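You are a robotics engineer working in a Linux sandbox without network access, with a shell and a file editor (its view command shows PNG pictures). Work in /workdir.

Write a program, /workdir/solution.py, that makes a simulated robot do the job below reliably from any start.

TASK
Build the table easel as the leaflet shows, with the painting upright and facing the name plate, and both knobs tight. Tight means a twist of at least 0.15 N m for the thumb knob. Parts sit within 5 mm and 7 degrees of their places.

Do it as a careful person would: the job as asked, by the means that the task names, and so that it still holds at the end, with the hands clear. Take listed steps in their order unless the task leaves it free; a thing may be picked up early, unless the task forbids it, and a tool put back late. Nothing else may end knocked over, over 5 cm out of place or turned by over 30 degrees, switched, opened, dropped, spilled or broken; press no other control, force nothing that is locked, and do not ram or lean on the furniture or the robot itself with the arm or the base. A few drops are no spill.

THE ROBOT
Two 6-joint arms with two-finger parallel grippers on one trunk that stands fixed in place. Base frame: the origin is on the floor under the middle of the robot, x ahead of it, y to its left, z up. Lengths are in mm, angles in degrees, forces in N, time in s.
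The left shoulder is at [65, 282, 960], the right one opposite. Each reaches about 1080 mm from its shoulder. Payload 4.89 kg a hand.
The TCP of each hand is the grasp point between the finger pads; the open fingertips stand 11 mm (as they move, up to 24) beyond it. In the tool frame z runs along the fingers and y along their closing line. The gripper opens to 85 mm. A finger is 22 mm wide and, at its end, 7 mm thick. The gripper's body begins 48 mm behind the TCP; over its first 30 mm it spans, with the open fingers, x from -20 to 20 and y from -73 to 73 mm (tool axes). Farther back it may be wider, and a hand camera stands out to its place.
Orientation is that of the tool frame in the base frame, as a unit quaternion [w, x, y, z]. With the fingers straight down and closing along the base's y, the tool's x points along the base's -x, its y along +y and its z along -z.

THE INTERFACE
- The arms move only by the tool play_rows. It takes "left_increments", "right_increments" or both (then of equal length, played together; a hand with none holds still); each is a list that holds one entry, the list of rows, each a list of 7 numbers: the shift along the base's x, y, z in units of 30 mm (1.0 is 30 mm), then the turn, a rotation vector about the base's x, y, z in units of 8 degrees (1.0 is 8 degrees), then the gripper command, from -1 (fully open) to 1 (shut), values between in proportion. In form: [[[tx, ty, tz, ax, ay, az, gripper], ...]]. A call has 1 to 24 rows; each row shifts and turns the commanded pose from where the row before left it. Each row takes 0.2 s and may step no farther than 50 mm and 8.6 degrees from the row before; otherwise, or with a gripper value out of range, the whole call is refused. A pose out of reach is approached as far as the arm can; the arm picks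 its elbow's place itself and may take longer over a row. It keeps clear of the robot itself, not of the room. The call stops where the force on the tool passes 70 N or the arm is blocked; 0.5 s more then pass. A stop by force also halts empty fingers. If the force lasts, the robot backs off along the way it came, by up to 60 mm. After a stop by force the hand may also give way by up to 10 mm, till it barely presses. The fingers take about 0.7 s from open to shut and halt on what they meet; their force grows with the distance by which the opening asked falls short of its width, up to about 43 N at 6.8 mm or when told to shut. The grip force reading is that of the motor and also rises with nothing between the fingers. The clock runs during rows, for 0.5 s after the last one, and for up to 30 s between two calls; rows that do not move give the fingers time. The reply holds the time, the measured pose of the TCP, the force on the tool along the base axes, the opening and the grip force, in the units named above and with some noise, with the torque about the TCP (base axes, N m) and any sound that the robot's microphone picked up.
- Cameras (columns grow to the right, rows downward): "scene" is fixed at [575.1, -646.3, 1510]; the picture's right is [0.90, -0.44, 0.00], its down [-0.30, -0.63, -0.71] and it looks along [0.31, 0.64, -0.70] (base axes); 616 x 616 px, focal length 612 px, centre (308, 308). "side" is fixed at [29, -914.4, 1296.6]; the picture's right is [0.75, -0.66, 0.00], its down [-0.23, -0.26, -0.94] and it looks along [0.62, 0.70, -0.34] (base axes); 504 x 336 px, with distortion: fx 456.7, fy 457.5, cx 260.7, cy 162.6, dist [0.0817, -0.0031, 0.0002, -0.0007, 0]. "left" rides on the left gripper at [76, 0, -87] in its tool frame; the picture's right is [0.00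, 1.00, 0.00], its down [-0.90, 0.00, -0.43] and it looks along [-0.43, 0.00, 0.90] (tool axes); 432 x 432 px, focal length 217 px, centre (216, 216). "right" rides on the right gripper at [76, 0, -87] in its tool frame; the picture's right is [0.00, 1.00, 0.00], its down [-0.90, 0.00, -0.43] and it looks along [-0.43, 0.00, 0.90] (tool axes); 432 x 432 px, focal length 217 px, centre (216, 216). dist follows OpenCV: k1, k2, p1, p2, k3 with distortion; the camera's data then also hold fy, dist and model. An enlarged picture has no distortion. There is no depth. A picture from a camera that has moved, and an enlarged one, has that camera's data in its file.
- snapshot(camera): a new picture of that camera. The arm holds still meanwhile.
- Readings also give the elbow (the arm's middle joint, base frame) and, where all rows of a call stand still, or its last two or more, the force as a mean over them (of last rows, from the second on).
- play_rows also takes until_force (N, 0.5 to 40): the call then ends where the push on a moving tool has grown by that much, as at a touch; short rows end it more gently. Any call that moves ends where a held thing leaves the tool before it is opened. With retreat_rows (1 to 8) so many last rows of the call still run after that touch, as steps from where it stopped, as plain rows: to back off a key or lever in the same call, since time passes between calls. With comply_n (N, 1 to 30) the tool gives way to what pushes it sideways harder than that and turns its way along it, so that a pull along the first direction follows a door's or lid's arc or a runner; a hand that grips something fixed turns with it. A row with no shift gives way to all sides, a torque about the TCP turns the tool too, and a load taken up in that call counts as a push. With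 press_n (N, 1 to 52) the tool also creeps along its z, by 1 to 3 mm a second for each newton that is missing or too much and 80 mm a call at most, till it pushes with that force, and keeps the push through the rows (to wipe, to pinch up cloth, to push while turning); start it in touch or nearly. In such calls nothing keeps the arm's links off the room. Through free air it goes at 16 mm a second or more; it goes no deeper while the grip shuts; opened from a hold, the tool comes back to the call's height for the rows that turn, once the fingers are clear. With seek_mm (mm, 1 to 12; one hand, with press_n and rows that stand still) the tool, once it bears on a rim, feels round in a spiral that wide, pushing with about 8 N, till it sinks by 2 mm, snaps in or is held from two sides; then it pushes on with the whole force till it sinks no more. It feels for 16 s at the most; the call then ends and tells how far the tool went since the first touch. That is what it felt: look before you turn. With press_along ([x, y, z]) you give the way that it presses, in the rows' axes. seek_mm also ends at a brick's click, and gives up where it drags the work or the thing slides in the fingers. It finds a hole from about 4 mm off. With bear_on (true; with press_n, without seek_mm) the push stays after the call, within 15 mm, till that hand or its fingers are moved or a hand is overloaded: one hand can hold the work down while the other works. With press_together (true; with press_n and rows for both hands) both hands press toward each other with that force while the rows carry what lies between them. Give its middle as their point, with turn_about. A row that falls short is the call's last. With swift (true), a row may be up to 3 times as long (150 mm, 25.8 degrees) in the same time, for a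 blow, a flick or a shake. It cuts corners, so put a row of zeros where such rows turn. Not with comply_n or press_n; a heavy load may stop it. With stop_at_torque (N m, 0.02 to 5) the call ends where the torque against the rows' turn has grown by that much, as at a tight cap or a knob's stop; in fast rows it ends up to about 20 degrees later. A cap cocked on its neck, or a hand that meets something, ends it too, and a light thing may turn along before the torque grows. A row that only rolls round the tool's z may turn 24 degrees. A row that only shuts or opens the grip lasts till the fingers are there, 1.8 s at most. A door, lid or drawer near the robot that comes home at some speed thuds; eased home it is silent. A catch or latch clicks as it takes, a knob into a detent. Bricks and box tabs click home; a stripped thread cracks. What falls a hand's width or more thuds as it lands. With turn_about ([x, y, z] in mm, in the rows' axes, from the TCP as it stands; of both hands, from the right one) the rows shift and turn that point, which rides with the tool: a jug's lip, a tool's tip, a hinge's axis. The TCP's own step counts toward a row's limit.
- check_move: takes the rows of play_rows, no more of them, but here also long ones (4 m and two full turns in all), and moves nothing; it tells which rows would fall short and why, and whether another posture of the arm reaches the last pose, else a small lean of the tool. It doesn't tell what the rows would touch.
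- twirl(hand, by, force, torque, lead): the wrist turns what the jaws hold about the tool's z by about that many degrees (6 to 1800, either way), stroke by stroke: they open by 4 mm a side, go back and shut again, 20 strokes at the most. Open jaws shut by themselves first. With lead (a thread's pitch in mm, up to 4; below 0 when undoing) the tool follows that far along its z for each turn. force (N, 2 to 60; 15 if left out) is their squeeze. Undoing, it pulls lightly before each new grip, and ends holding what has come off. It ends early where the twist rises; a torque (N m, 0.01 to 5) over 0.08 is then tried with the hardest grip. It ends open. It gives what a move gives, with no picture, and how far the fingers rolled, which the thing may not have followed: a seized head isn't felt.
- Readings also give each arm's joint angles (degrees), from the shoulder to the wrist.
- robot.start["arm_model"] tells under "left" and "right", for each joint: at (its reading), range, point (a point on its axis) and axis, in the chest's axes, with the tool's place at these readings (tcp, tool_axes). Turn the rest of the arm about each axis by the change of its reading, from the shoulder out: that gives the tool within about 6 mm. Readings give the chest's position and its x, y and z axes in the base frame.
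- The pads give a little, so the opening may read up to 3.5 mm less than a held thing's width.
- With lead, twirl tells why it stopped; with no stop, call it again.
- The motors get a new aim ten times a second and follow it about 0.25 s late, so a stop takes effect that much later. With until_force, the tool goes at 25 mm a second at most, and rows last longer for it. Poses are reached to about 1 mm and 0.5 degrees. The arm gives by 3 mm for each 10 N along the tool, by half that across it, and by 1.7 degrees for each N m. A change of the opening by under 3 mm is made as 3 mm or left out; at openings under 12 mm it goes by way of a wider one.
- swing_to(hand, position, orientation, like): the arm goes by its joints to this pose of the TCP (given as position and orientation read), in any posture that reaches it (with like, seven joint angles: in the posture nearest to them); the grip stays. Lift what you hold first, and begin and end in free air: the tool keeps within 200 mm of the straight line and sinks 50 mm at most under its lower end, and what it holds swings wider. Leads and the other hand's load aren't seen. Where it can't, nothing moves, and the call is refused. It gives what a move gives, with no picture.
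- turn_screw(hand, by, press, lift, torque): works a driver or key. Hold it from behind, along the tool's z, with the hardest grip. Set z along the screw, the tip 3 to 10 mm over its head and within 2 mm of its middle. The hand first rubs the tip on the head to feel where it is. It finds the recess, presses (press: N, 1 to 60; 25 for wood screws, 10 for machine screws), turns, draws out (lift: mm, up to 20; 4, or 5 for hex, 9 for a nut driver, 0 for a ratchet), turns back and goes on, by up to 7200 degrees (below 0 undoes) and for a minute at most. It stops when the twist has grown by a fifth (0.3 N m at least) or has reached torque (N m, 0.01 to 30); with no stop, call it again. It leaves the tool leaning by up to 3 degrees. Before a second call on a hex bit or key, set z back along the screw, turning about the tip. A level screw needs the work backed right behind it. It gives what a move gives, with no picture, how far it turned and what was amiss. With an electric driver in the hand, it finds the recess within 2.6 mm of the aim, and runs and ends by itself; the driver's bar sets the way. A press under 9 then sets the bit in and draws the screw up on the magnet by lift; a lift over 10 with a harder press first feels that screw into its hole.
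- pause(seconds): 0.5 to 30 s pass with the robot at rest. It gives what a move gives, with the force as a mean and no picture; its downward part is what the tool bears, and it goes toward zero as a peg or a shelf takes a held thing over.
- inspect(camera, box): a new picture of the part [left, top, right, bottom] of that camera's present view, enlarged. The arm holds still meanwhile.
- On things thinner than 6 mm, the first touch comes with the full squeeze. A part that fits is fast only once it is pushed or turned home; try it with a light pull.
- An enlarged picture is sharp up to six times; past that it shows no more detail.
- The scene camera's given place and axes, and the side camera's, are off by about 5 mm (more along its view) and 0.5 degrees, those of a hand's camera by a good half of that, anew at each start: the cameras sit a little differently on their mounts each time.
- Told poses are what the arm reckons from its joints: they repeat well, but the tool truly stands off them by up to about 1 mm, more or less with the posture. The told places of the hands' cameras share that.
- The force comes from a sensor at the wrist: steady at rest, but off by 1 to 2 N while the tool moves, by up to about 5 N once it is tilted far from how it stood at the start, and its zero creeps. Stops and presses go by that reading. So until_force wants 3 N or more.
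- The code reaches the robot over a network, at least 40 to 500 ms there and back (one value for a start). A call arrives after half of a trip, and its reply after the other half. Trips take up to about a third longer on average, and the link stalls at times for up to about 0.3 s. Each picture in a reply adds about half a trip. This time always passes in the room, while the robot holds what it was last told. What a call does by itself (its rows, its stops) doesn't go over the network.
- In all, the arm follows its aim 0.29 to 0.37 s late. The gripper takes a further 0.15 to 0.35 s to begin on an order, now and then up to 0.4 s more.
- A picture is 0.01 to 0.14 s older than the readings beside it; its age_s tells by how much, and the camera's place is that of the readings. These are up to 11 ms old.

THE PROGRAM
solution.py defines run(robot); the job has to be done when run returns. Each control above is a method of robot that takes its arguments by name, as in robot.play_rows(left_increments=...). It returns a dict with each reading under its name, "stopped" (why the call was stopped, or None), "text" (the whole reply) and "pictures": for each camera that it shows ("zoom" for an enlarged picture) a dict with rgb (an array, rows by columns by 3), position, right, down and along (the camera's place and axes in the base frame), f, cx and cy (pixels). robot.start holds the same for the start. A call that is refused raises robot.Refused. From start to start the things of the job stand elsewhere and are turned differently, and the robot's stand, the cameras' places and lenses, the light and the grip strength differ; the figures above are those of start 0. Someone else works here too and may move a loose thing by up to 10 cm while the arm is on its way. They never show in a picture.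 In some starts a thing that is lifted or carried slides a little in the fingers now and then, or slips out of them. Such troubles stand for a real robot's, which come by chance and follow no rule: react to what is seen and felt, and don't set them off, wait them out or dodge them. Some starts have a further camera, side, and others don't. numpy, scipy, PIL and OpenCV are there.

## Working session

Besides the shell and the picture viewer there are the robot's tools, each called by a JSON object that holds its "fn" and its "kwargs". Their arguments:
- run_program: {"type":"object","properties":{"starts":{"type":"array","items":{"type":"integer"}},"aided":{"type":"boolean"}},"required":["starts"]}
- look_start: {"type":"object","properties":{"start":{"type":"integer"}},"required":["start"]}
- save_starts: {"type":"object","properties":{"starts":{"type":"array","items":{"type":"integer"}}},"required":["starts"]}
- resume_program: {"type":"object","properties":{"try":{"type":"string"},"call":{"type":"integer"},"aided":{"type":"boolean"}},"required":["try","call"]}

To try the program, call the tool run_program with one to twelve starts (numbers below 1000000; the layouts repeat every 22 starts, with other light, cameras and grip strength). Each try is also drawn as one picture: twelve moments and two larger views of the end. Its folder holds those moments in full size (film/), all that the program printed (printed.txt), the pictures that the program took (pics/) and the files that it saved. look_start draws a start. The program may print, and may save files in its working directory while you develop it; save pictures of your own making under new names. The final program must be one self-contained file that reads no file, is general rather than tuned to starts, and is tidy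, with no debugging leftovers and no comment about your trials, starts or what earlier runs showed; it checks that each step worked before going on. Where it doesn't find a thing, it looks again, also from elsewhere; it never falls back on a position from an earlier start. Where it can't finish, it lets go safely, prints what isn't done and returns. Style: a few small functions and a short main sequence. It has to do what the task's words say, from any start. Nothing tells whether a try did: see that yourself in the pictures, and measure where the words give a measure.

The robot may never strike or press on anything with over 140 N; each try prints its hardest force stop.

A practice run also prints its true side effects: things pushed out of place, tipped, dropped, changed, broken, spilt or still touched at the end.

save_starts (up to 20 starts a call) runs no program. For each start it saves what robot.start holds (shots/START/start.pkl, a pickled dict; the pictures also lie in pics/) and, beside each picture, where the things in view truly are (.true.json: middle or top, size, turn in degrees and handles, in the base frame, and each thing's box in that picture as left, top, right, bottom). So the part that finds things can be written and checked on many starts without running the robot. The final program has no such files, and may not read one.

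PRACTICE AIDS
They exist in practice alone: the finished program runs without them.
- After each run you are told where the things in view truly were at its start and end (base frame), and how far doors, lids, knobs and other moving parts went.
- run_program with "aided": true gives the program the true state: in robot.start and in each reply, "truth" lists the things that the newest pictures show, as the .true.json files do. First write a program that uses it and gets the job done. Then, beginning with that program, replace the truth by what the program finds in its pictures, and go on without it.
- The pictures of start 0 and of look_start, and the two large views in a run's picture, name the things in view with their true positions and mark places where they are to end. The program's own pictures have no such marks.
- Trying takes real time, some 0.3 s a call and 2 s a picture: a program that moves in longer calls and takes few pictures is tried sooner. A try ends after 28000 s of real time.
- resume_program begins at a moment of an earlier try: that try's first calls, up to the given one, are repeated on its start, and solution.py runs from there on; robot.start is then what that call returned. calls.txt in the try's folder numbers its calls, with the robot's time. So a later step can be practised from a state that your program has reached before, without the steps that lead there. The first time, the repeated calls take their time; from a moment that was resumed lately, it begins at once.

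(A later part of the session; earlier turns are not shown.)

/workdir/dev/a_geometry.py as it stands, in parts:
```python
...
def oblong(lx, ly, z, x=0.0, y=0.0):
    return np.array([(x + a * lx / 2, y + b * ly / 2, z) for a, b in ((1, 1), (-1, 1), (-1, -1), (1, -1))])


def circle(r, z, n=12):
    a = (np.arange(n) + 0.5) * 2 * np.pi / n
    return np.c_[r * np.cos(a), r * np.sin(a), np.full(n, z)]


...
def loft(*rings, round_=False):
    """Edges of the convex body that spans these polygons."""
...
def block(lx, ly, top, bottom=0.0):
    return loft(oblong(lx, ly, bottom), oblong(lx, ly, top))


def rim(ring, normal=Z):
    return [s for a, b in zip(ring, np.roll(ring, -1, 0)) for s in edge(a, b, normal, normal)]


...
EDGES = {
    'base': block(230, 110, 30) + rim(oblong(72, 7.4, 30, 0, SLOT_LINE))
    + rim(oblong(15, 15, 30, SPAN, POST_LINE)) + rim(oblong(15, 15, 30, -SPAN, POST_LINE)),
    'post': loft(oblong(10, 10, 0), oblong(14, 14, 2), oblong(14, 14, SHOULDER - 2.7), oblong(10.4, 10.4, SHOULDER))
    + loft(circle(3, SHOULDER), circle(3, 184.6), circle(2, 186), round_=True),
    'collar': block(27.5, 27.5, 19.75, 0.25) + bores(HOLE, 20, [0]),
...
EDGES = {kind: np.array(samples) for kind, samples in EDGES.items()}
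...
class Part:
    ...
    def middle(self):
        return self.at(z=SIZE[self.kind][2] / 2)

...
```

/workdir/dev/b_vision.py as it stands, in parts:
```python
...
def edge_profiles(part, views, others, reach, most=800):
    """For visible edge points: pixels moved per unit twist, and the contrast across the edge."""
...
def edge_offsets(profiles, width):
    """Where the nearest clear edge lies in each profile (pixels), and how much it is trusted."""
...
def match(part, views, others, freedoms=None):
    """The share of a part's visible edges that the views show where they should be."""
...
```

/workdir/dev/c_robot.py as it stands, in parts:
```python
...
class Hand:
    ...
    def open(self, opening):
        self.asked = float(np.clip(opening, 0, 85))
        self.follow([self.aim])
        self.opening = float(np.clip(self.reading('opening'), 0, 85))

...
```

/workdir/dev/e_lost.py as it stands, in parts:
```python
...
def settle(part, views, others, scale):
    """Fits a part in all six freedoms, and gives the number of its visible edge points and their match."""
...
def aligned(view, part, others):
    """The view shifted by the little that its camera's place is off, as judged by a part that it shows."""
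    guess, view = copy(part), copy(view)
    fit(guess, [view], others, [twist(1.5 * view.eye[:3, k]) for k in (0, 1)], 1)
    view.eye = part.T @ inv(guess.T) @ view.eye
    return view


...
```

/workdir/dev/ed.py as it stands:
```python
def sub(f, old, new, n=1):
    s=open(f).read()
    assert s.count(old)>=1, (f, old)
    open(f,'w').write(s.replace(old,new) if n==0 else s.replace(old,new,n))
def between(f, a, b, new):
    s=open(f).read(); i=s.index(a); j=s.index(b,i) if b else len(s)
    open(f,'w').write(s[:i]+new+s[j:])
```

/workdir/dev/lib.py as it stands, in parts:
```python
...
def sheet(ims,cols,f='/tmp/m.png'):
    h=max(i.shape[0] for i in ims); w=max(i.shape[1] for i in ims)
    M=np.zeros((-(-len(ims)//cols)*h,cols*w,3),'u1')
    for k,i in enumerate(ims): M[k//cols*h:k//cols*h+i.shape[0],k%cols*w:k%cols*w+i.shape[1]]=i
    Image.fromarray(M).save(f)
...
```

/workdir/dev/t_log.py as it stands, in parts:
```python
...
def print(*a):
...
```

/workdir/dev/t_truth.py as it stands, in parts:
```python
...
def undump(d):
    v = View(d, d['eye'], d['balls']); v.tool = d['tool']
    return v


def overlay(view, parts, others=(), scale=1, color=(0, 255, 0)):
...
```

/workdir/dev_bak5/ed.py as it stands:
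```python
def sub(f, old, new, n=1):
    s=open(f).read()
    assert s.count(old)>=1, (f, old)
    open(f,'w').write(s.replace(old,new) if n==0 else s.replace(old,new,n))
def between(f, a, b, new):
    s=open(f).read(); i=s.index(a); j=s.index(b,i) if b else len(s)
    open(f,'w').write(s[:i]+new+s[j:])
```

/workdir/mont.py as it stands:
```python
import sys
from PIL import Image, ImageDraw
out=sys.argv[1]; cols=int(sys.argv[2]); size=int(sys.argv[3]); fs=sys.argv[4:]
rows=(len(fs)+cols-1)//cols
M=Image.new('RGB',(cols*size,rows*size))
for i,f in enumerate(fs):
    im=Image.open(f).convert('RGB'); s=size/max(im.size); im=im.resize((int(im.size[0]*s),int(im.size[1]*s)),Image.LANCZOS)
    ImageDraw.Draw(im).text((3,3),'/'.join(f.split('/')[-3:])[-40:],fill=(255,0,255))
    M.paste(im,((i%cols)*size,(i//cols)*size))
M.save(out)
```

```bash
cd /workdir; cat dev/o_f.py dev/lib.py; python mont.py /tmp/m.png 1 1700 runs/026_start114/f119_find.jpg; python - <<'E'
from PIL import Image
fs=['runs/026_start114/f119_find.jpg','runs/026_start115/f098_find.jpg','runs/026_start116/f102_find.jpg','runs/026_start120/f092_find.jpg']
ims=[Image.open(f) for f in fs]; print([i.size for i in ims])
M=Image.new('RGB',(ims[0].size[0],sum(i.size[1] for i in ims)));y=0
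for i in ims: M.paste(i,(0,y)); y+=i.size[1]
M.save('/tmp/m.png')
E
```

```text
from lib import *
import sys
for arg in sys.argv[1:]:
    run,n=arg.split(':')
    F=[f for f in pickle.load(open(f'../runs/{run}/finds.pkl','rb')) if f['n']==int(n)][0]
    views=[undump(v) for v in F['views']]; others=[Part(k,T) for k,T in F['others']]
    print(arg,F['kind'],F['t'],[round(v.f) for v in views])
    ims=[]
    for T in F['guesses']:
        p=Part(F['kind'],T); print(' guess',match(p,views,others),[round(match(p,[v],others),2) for v in views])
        print(' settle',settle(p,views,others,1.0),[round(match(p,[v],others),2) for v in views], p.middle())
        ims+=[overlay(v,[p],others) for v in views]
        q,p=best_flip(p,views,others,F['last']); print(' flip',q)
    sheet(ims,4,f'/tmp/m_{run}_{n}.png')
import glob, os
_d=os.path.dirname(os.path.abspath(__file__))
for _f in sorted(glob.glob(_d+'/[a-h]_*.py'))+[_d+'/t_truth.py']:
    exec(compile(open(_f).read(),_f,'exec'))
import pickle, time
from PIL import Image
np.set_printoptions(precision=2,suppress=True,linewidth=160)
def sheet(ims,cols,f='/tmp/m.png'):
    h=max(i.shape[0] for i in ims); w=max(i.shape[1] for i in ims)
    M=np.zeros((-(-len(ims)//cols)*h,cols*w,3),'u1')
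    for k,i in enumerate(ims): M[k//cols*h:k//cols*h+i.shape[0],k%cols*w:k%cols*w+i.shape[1]]=i
    Image.fromarray(M).save(f)
class _R: pass
def load_state(f):
    st=pickle.load(open(f,'rb')); r=_R(); r.start=pickle.load(open(_d+'/../shots/0/start.pkl','rb'))
    cell=Cell(r); restore(cell,st); return cell
[(1728, 432), (1728, 432), (1728, 432), (1728, 432)]
```

View /tmp/m.png

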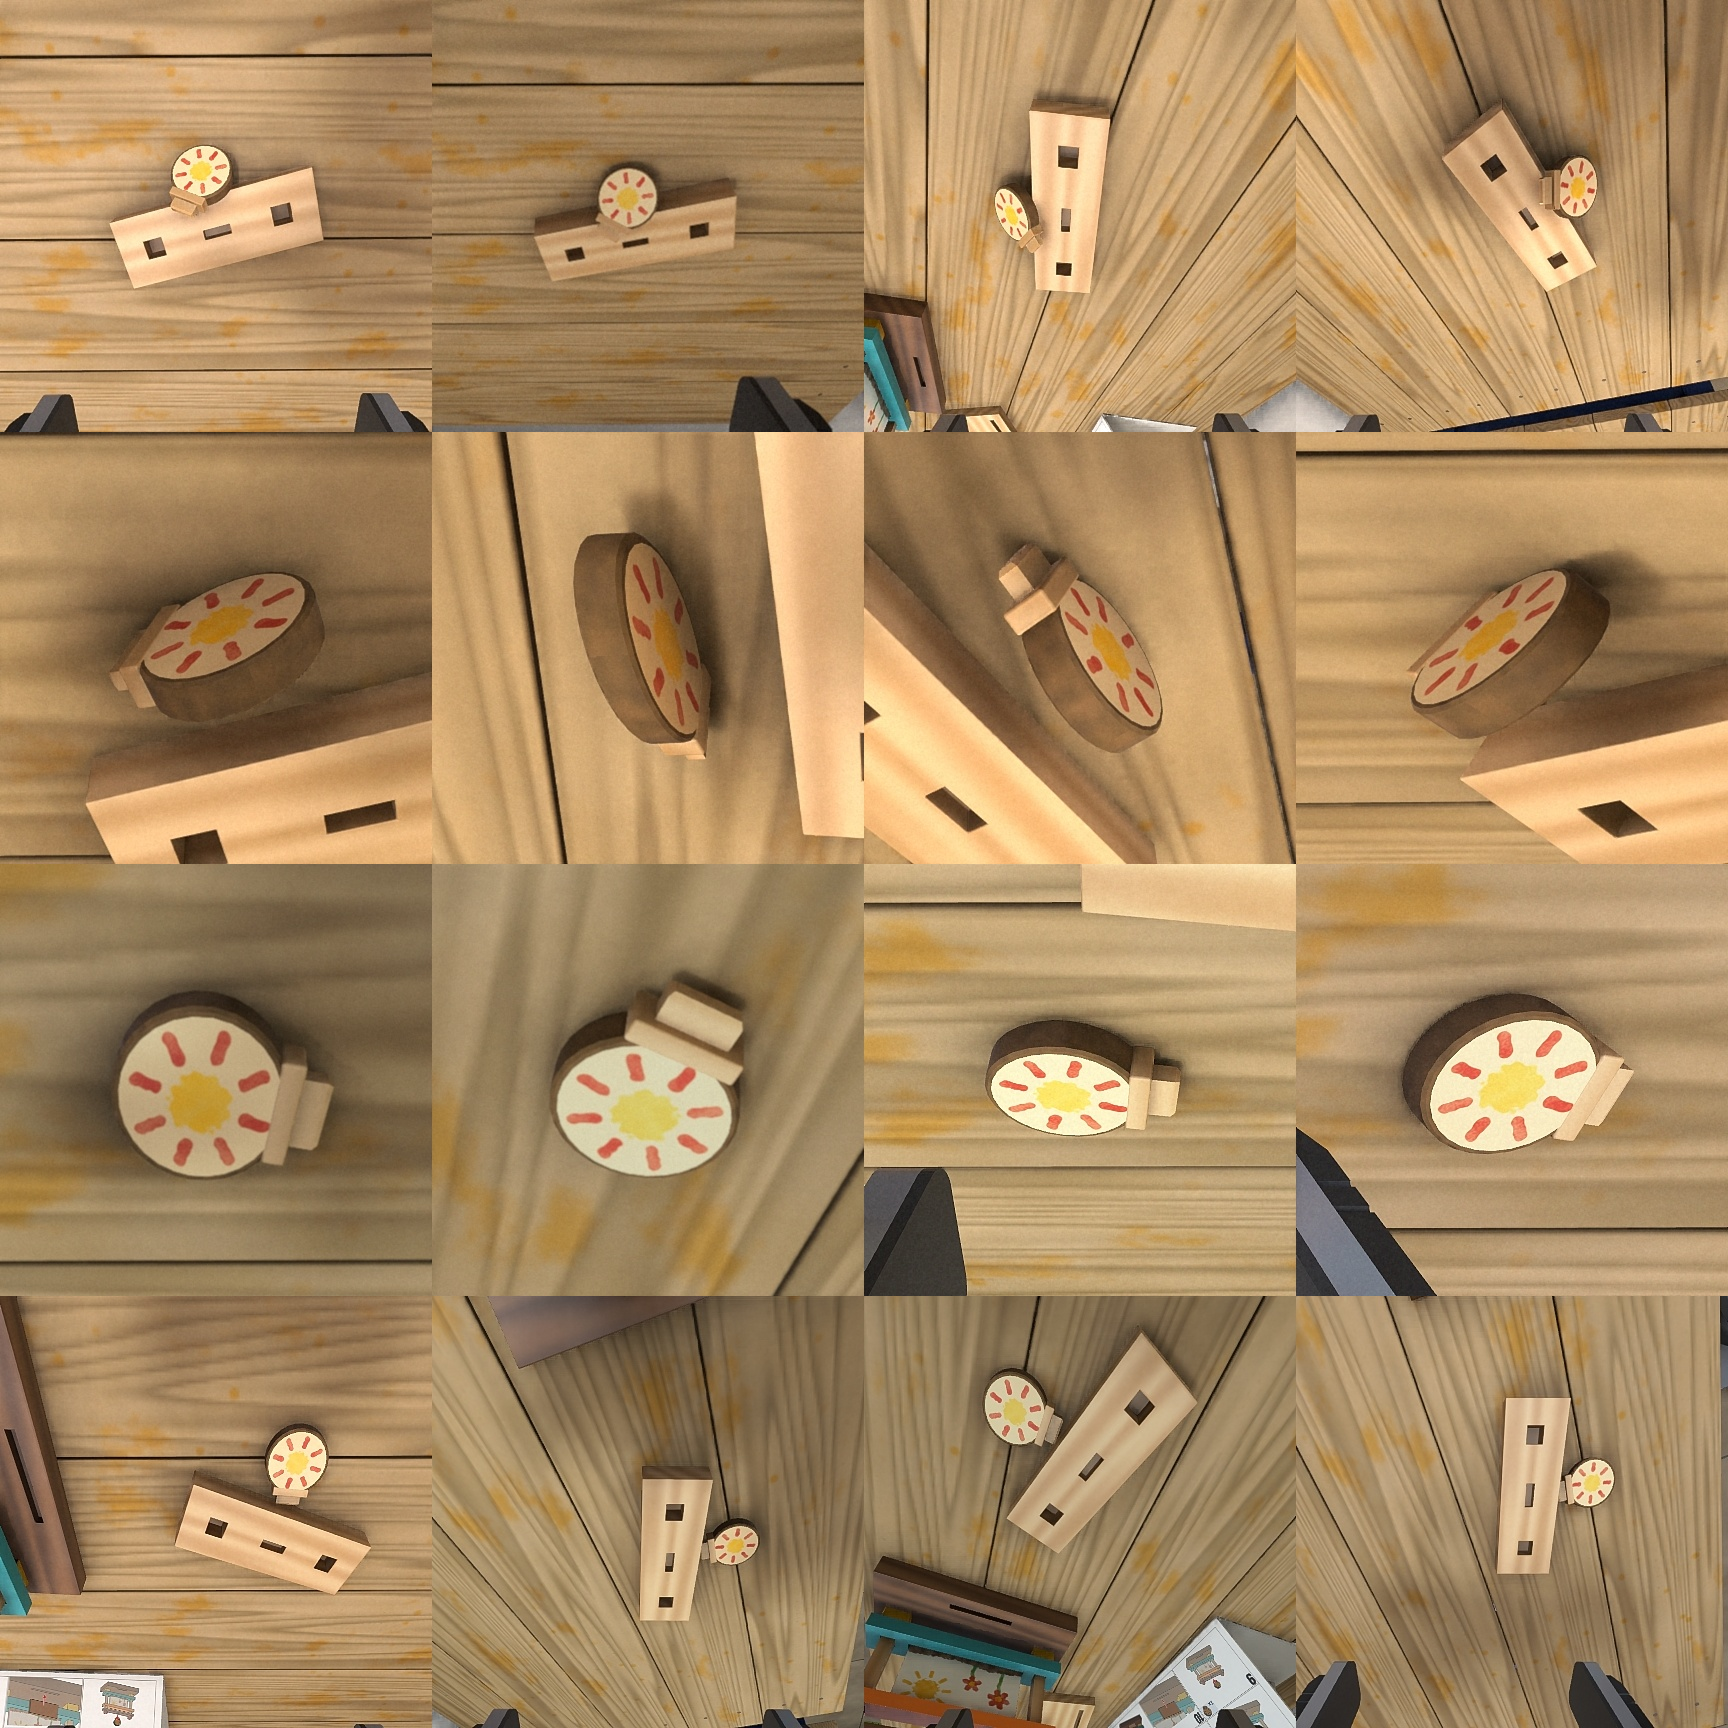

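```bash
cd /workdir/dev; cat > o_cr.py <<'E'
from lib import *
import sys
def load(arg):
    run,n=arg.split(':')
    F=[f for f in pickle.load(open(f'../runs/{run}/finds.pkl','rb')) if f['n']==int(n)][0]
    return F,[undump(v) for v in F['views']],[Part(k,T) for k,T in F['others']]
if __name__=='__main__':
  ims=[]
  for arg in ('026_start115:98','026_start116:102'):
    F,views,others=load(arg)
    p=Part('crest',F['guesses'][0])
    for _ in range(2): print(settle(p,views,others,0.6))
    tr=[aligned(v,p,others) for v in views]
    print(settle(p,tr,others,0.3),[round(match(p,[v],others),2) for v in tr],p.middle(),F['t'])
    ims+=[overlay(v,[p],others,2)[150:714,150:714] for v in tr]
  sheet(ims,3)
E
python o_cr.py; grep -h -A8 '"sun crest"' ../shots/0/pics/*scene.true.json | head -30; cat o_shape3.py
```

```text
(1809, np.float64(0.4584894795107908))
(1811, np.float64(0.47973933717005346))
(1802, np.float64(0.5319535663419692)) [np.float64(0.55), np.float64(0.58), np.float64(0.54), np.float64(0.47)] [903.04 312.47 762.84] {'name': 'sun crest', 'centre': [904.0, 312.0, 763.0], 'size': [50.0, 13.0, 61.0], 'yaw': -68.0, 'tilt': 65, 'foot_top_z': [727.0, 798.0]}
(1929, np.float64(0.42658189465052704))
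(1930, np.float64(0.4472767235222229))
(1933, np.float64(0.4970890225718793)) [np.float64(0.51), np.float64(0.39), np.float64(0.59), np.float64(0.52)] [985.62  69.59 745.6 ] {'name': 'sun crest', 'centre': [985.0, 69.0, 746.0], 'size': [50.0, 13.0, 61.0], 'yaw': -10.0, 'tilt': 91, 'foot_top_z': [739.0, 753.0]}
{"time_s": 0.0, "things": [{"name": "easel base", "centre": [882.0, 116.0, 755.0], "size": [230.0, 110.0, 30.0], "yaw": 172.0, "tilt": 0, "foot_top_z": [740.0, 770.0], "box": [213, 257, 353, 333]}, {"name": "easel post", "centre": [880.0, 378.0, 839.0], "size": [14.0, 14.0, 186.0], "yaw": -78.0, "tilt": 0, "foot_top_z": [746.0, 932.0], "box": [219, 139, 236, 216]}, {"name": "collar", "centre": [870.0, 474.0, 750.0], "size": [28.0, 28.0, 20.0], "yaw": -88.0, "tilt": 0, "foot_top_z": [740.0, 760.0], "box": [203, 188, 221, 205]}, {"name": "easel post", "centre": [903.0, 271.0, 839.0], "size": [14.0, 14.0, 186.0], "yaw": -78.0, "tilt": 0, "foot_top_z": [746.0, 932.0], "box": [251, 164, 266, 242]}, {"name": "collar", "centre": [1027.0, 270.0, 750.0], "size": [28.0, 28.0, 20.0], "yaw": 158.0, "tilt": 0, "foot_top_z": [740.0, 760.0], "box": [310, 221, 325, 237]}, {"name": "easel ledge", "centre": [695.0, 127.0, 749.0], "size": [220.0, 42.0, 18.0], "yaw": -77.0, "tilt": 0, "foot_top_z": [740.0, 758.0], "box": [140, 282, 225, 372]}, {"name": "panel painting", "centre": [789.0, -150.0, 791.0], "size": [130.0, 6.0, 90.0], "yaw": -114.0, "tilt": 0, "foot_top_z": [746.0, 836.0], "box": [293, 354, 299, 461]}, {"name": "clamp bar", "centre": [676.0, 407.0, 748.0], "size": [220.0, 28.0, 16.0], "yaw": 75.0, "tilt": 0, "foot_top_z": [740.0, 756.0], "box": [122, 203, 140, 277]}, {"name": "top rail", "centre": [805.0, -345.0, 746.0], "size": [220.0, 26.0, 12.0], "yaw": 9.0, "tilt": 0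, "foot_top_z": [740.0, 752.0], "box": [294, 483, 441, 595]}, {"name": "sun crest", "centre": [892.0, 325.0, 787.0], "size": [50.0, 13.0, 61.0], "yaw": -78.0, "tilt": 0, "foot_top_z": [757.0, 818.0], "box": [235, 201, 254, 229]}, {"name": "stamped name plate", "centre": [725.0, -122.0, 765.0], "size": [70.0, 6.0, 34.0], "yaw": -114.0, "tilt": 0, "foot_top_z": [748.0, 782.0], "box": [245, 394, 252, 444]}, {"name": "thumb knob", "centre": [937.0, -51.0, 750.0], "size": [27.0, 27.0, 20.0], "yaw": -79.0, "tilt": 0, "foot_top_z": [740.0, 760.0], "box": [344, 340, 361, 356]}, {"name": "thumb knob", "centre": [633.0, -197.0, 750.0], "size": [27.0, 27.0, 20.0], "yaw": -1.0, "tilt": 0, "foot_top_z": [740.0, 760.0], "box": [196, 481, 217, 503]}, {"name": "post block", "centre": [892.0, 325.0, 753.0], "size": [170.0, 60.0, 26.0], "yaw": -78.0, "tilt": 0, "foot_top_z": [740.0, 766.0], "box": [211, 201, 282, 262]}, {"name": "panel block", "centre": [757.0, -136.0, 749.0], "size": [170.0, 110.0, 18.0], "yaw": -114.0, "tilt": 0, "foot_top_z": [740.0, 758.0], "box": [232, 377, 312, 481]}]}
from o_shape import *
res=[]
for r in (3.5,3.7,4,4.3):
  for mx,my in ((21,7),(21.4,7.4),(22,7),(23,8),(20,7),(20,6.4),(21,6.4)):
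    EDGES['rail']=np.array(block(220, 26, 12) + bores(circle(r, 0, n=12), 12, [-SPAN, SPAN]) + bores(oblong(mx, my, 0),12,[0]))
    f=F[26]; fr=f['freedoms']*0.2
    s=[refit(F[25])[2],refit(f,f['before'],fr)[2]]
    res.append((np.mean(s),r,mx,my,np.round(s,3)))
res.sort(key=lambda r:-r[0])
for r in res[:8]: print(r)
_,r,mx,my,_=res[0]
EDGES['rail']=np.array(block(220, 26, 12) + bores(circle(r, 0, n=12), 12, [-SPAN, SPAN]) + bores(oblong(mx, my, 0),12,[0]))
ims=[]
for a in (refit(F[25]),refit(f,f['before'],fr)):
    p,q,s,V,O=a; im=overlay(V[0],[p],O,4); print(q,gap(f['before'],p.T))
    ims.append(im[:,550:1150])
sheet(ims,2)
```

View /tmp/m.png

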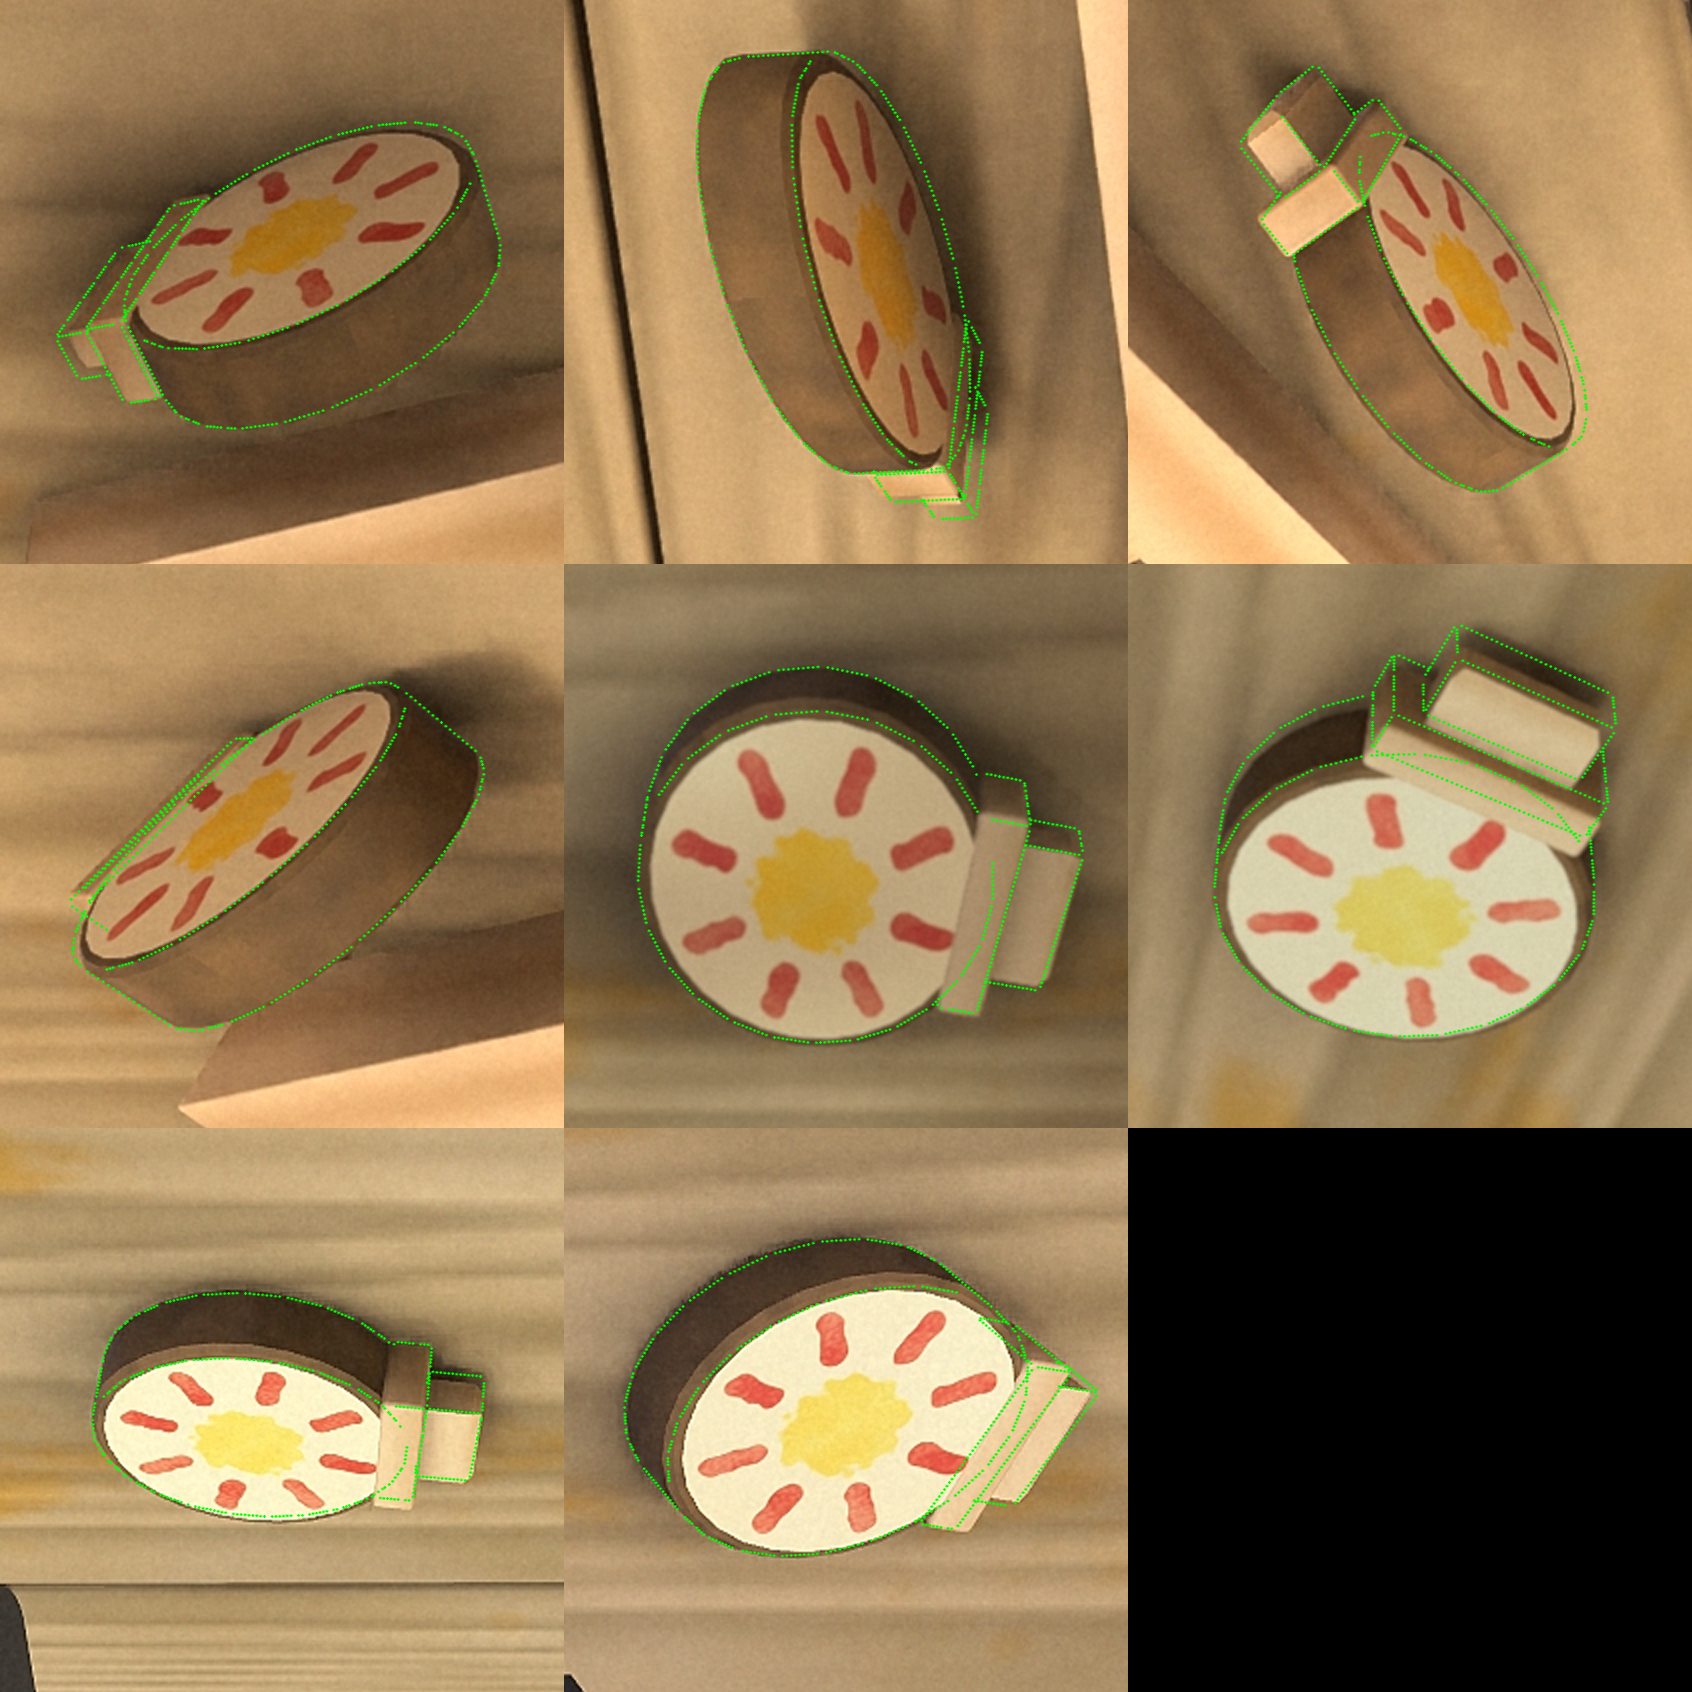

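```bash
cd /workdir/dev; cat > o_cr2.py <<'E'
from o_cr import *
def face(r,y,n=36): return circle(r,0,n=n)[:,[1,2,0]]+(0,y,36)
def model(p):
    R,h,c,rl,fx,fy,f0,f1,tx,ty,hl=p
    disc=loft(face(R,-h+c),face(R,h-c),round_=True)
    disc=[s[:12].tolist()+[1] for s in disc]
    lab=rim(face(rl,-hl),-Y)+rim(face(rl,hl),Y)
    d=[s for s in disc+lab if s[2]>f1]
    return np.array(block(tx,ty,f0)+block(fx,fy,f1,f0)+d)
def score(part,views,others):
    g,pr=edge_profiles(part,views,others,9,most=3000)
    o,t=edge_offsets(pr,2.0)
    return np.mean((t>0.05)*np.exp(-0.5*(o/0.8)**2))
cases=[]
P=np.array([25,6,1,23.5,30,13,9,15.5,22,7,6.0])
EDGES['crest']=model(P)
for arg in ('026_start115:98','026_start116:102'):
    F,views,others=load(arg)
    p=Part('crest',F['guesses'][0]); settle(p,views,others,0.6)
    cases.append([p,views,others])
for it in range(4):
    EDGES['crest']=model(P)
    for c in cases:
        for _ in range(2):
            c[1]=[aligned(v,c[0],c[2]) for v in c[1]]
            q=settle(c[0],c[1],c[2],0.2)
        print(q,score(*c))
    for k in range(len(P)):
        best=(-1,None)
        for d in (0,-0.2,0.2,-0.5,0.5,-1,1):
            Q=P.copy(); Q[k]+=d; EDGES['crest']=model(Q)
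            s=sum(score(*c) for c in cases)-0.002*abs(d)
            best=max(best,(s,d))
        P[k]+=best[1]
    print(P,best[0])
EDGES['crest']=model(P)
sheet([overlay(v,[c[0]],c[2],2)[150:714,150:714] for c in cases for v in c[1]],3)
E
python o_cr2.py
```

```text
(1871, np.float64(0.6708113694945966)) 0.5683996737227803
(2216, np.float64(0.635613587427833)) 0.5230007224626736
[25.2  6.2  1.  23.3 29.  13.   9.  15.5 21.8  6.   6. ] 1.1934540630033426
(1731, np.float64(0.7517139407401655)) 0.6581072946824855
(2142, np.float64(0.721723342211084)) 0.6416889615214398
[25.2  6.2  1.  23.1 28.8 12.8  9.  15.5 20.8  5.   6. ] 1.350509326648185
(1641, np.float64(0.8130820603700513)) 0.7132998310407227
(1919, np.float64(0.8493173964990118)) 0.7151333972150365
[25.2  6.2  1.  23.1 28.8 12.6  9.  15.5 19.8  4.   6. ] 1.4496999560695154
(1610, np.float64(0.8438459961779182)) 0.7283660305256755
(1890, np.float64(0.8571681304413157)) 0.7344417346535377
[25.2  6.2  1.  23.1 28.8 12.6  9.  15.5 19.8  4.   6. ] 1.462807765179213
```

View /tmp/m.png

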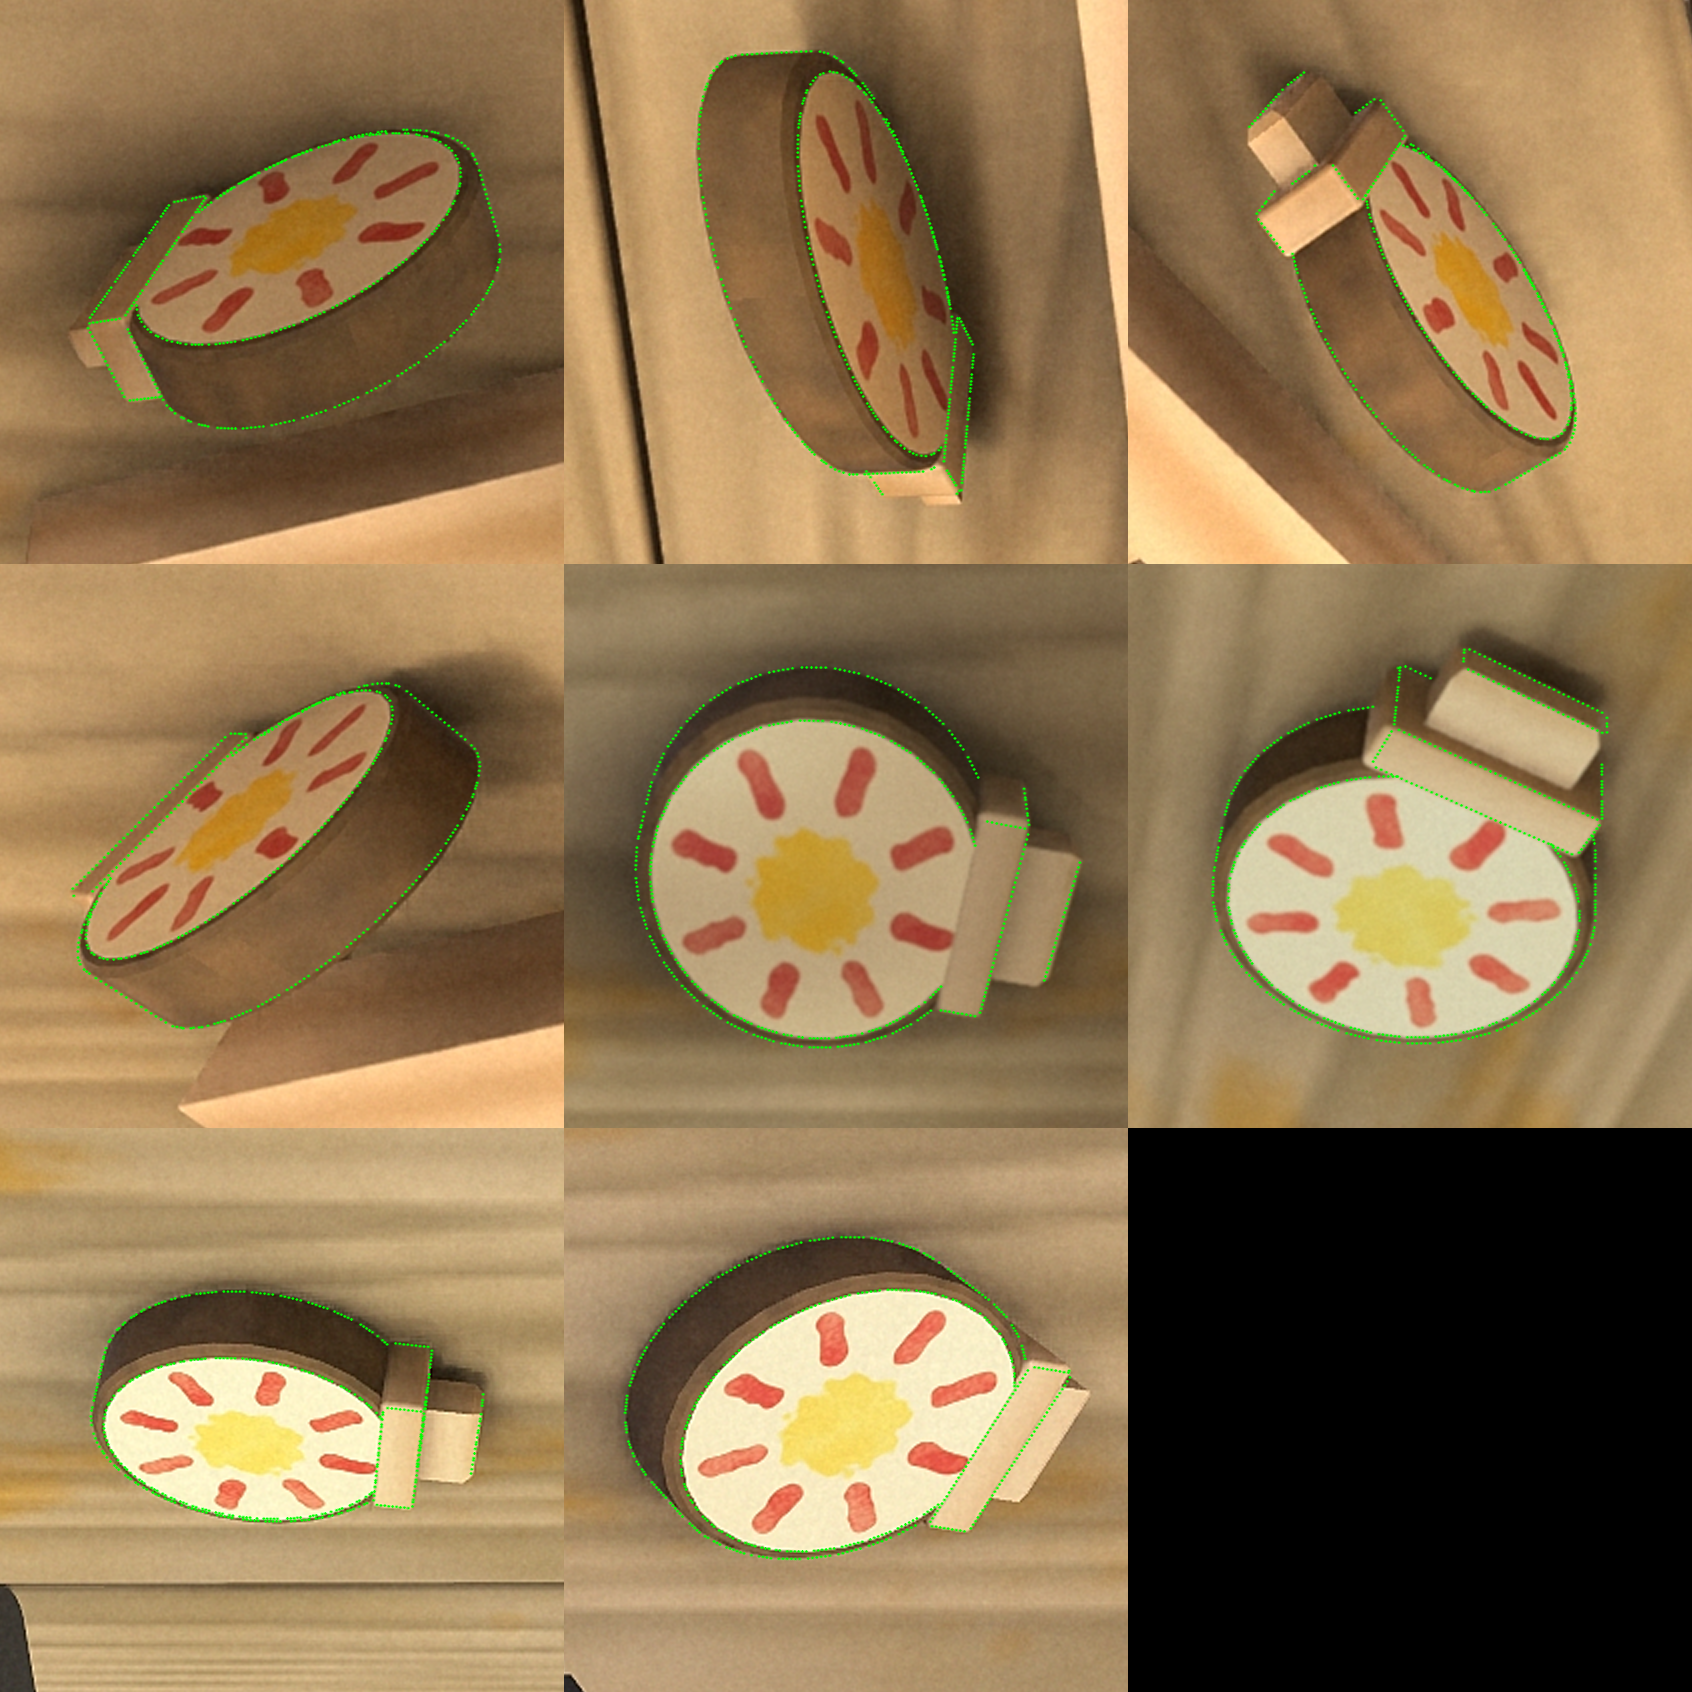

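```bash
cd /workdir/dev; python - <<'E'
from ed import *
sub('o_cr2.py','R,h,c,rl,fx,fy,f0,f1,tx,ty,hl=p','R,h,c,rl,fx,fy,f0,f1,tx,ty,hl,tc,th=p')
sub('o_cr2.py',"    disc=[s[:12].tolist()+[1] for s in disc]\n","")
sub('o_cr2.py','block(tx,ty,f0)+','loft(oblong(tx-tc,ty-tc,0),oblong(tx,ty,th),oblong(tx,ty,f0))+')
sub('o_cr2.py','[25,6,1,23.5,30,13,9,15.5,22,7,6.0]','[25,6,1,23.1,29,12.8,9,15.5,20.5,6.5,6.0,2.4,1.5]')
sub('o_cr2.py','cases=[]',"cases=[]\nSOLIDS['crest']=[(18,4,0,9),(28,12,9,15),(30,11,15,55),(47,11,29,43),(12,11,55,60)]")
E
python o_cr2.py
```

```text
(2162, np.float64(0.7866196281424652)) 0.6705326070801036
(2461, np.float64(0.7500648113275727)) 0.6694003761350996
[25.2  6.   1.  22.9 29.2 12.8  9.  15.7 20.3  6.3  6.2  2.2  1.5] 1.4664483982322953
(2171, np.float64(0.8456259639069135)) 0.7535068622687761
(2480, np.float64(0.8665437497976187)) 0.7676338711958047
[25.2  6.   1.  22.9 29.4 12.6  9.  15.7 20.3  6.3  6.2  2.2  1.5] 1.526952604630687
(2170, np.float64(0.8273913899007536)) 0.7534543319551095
(2479, np.float64(0.865609513972063)) 0.7798307533745162
[25.2  6.   1.  22.9 29.4 12.6  9.  15.7 20.3  6.3  6.2  2.2  1.5] 1.5332850853296258
(2170, np.float64(0.8276634239981343)) 0.7532045605634718
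(2480, np.float64(0.8677900268040256)) 0.7801530844098136
[25.2  6.   1.  22.9 29.4 12.6  9.  15.7 20.3  6.3  6.2  2.2  1.5] 1.5333576449732855
```

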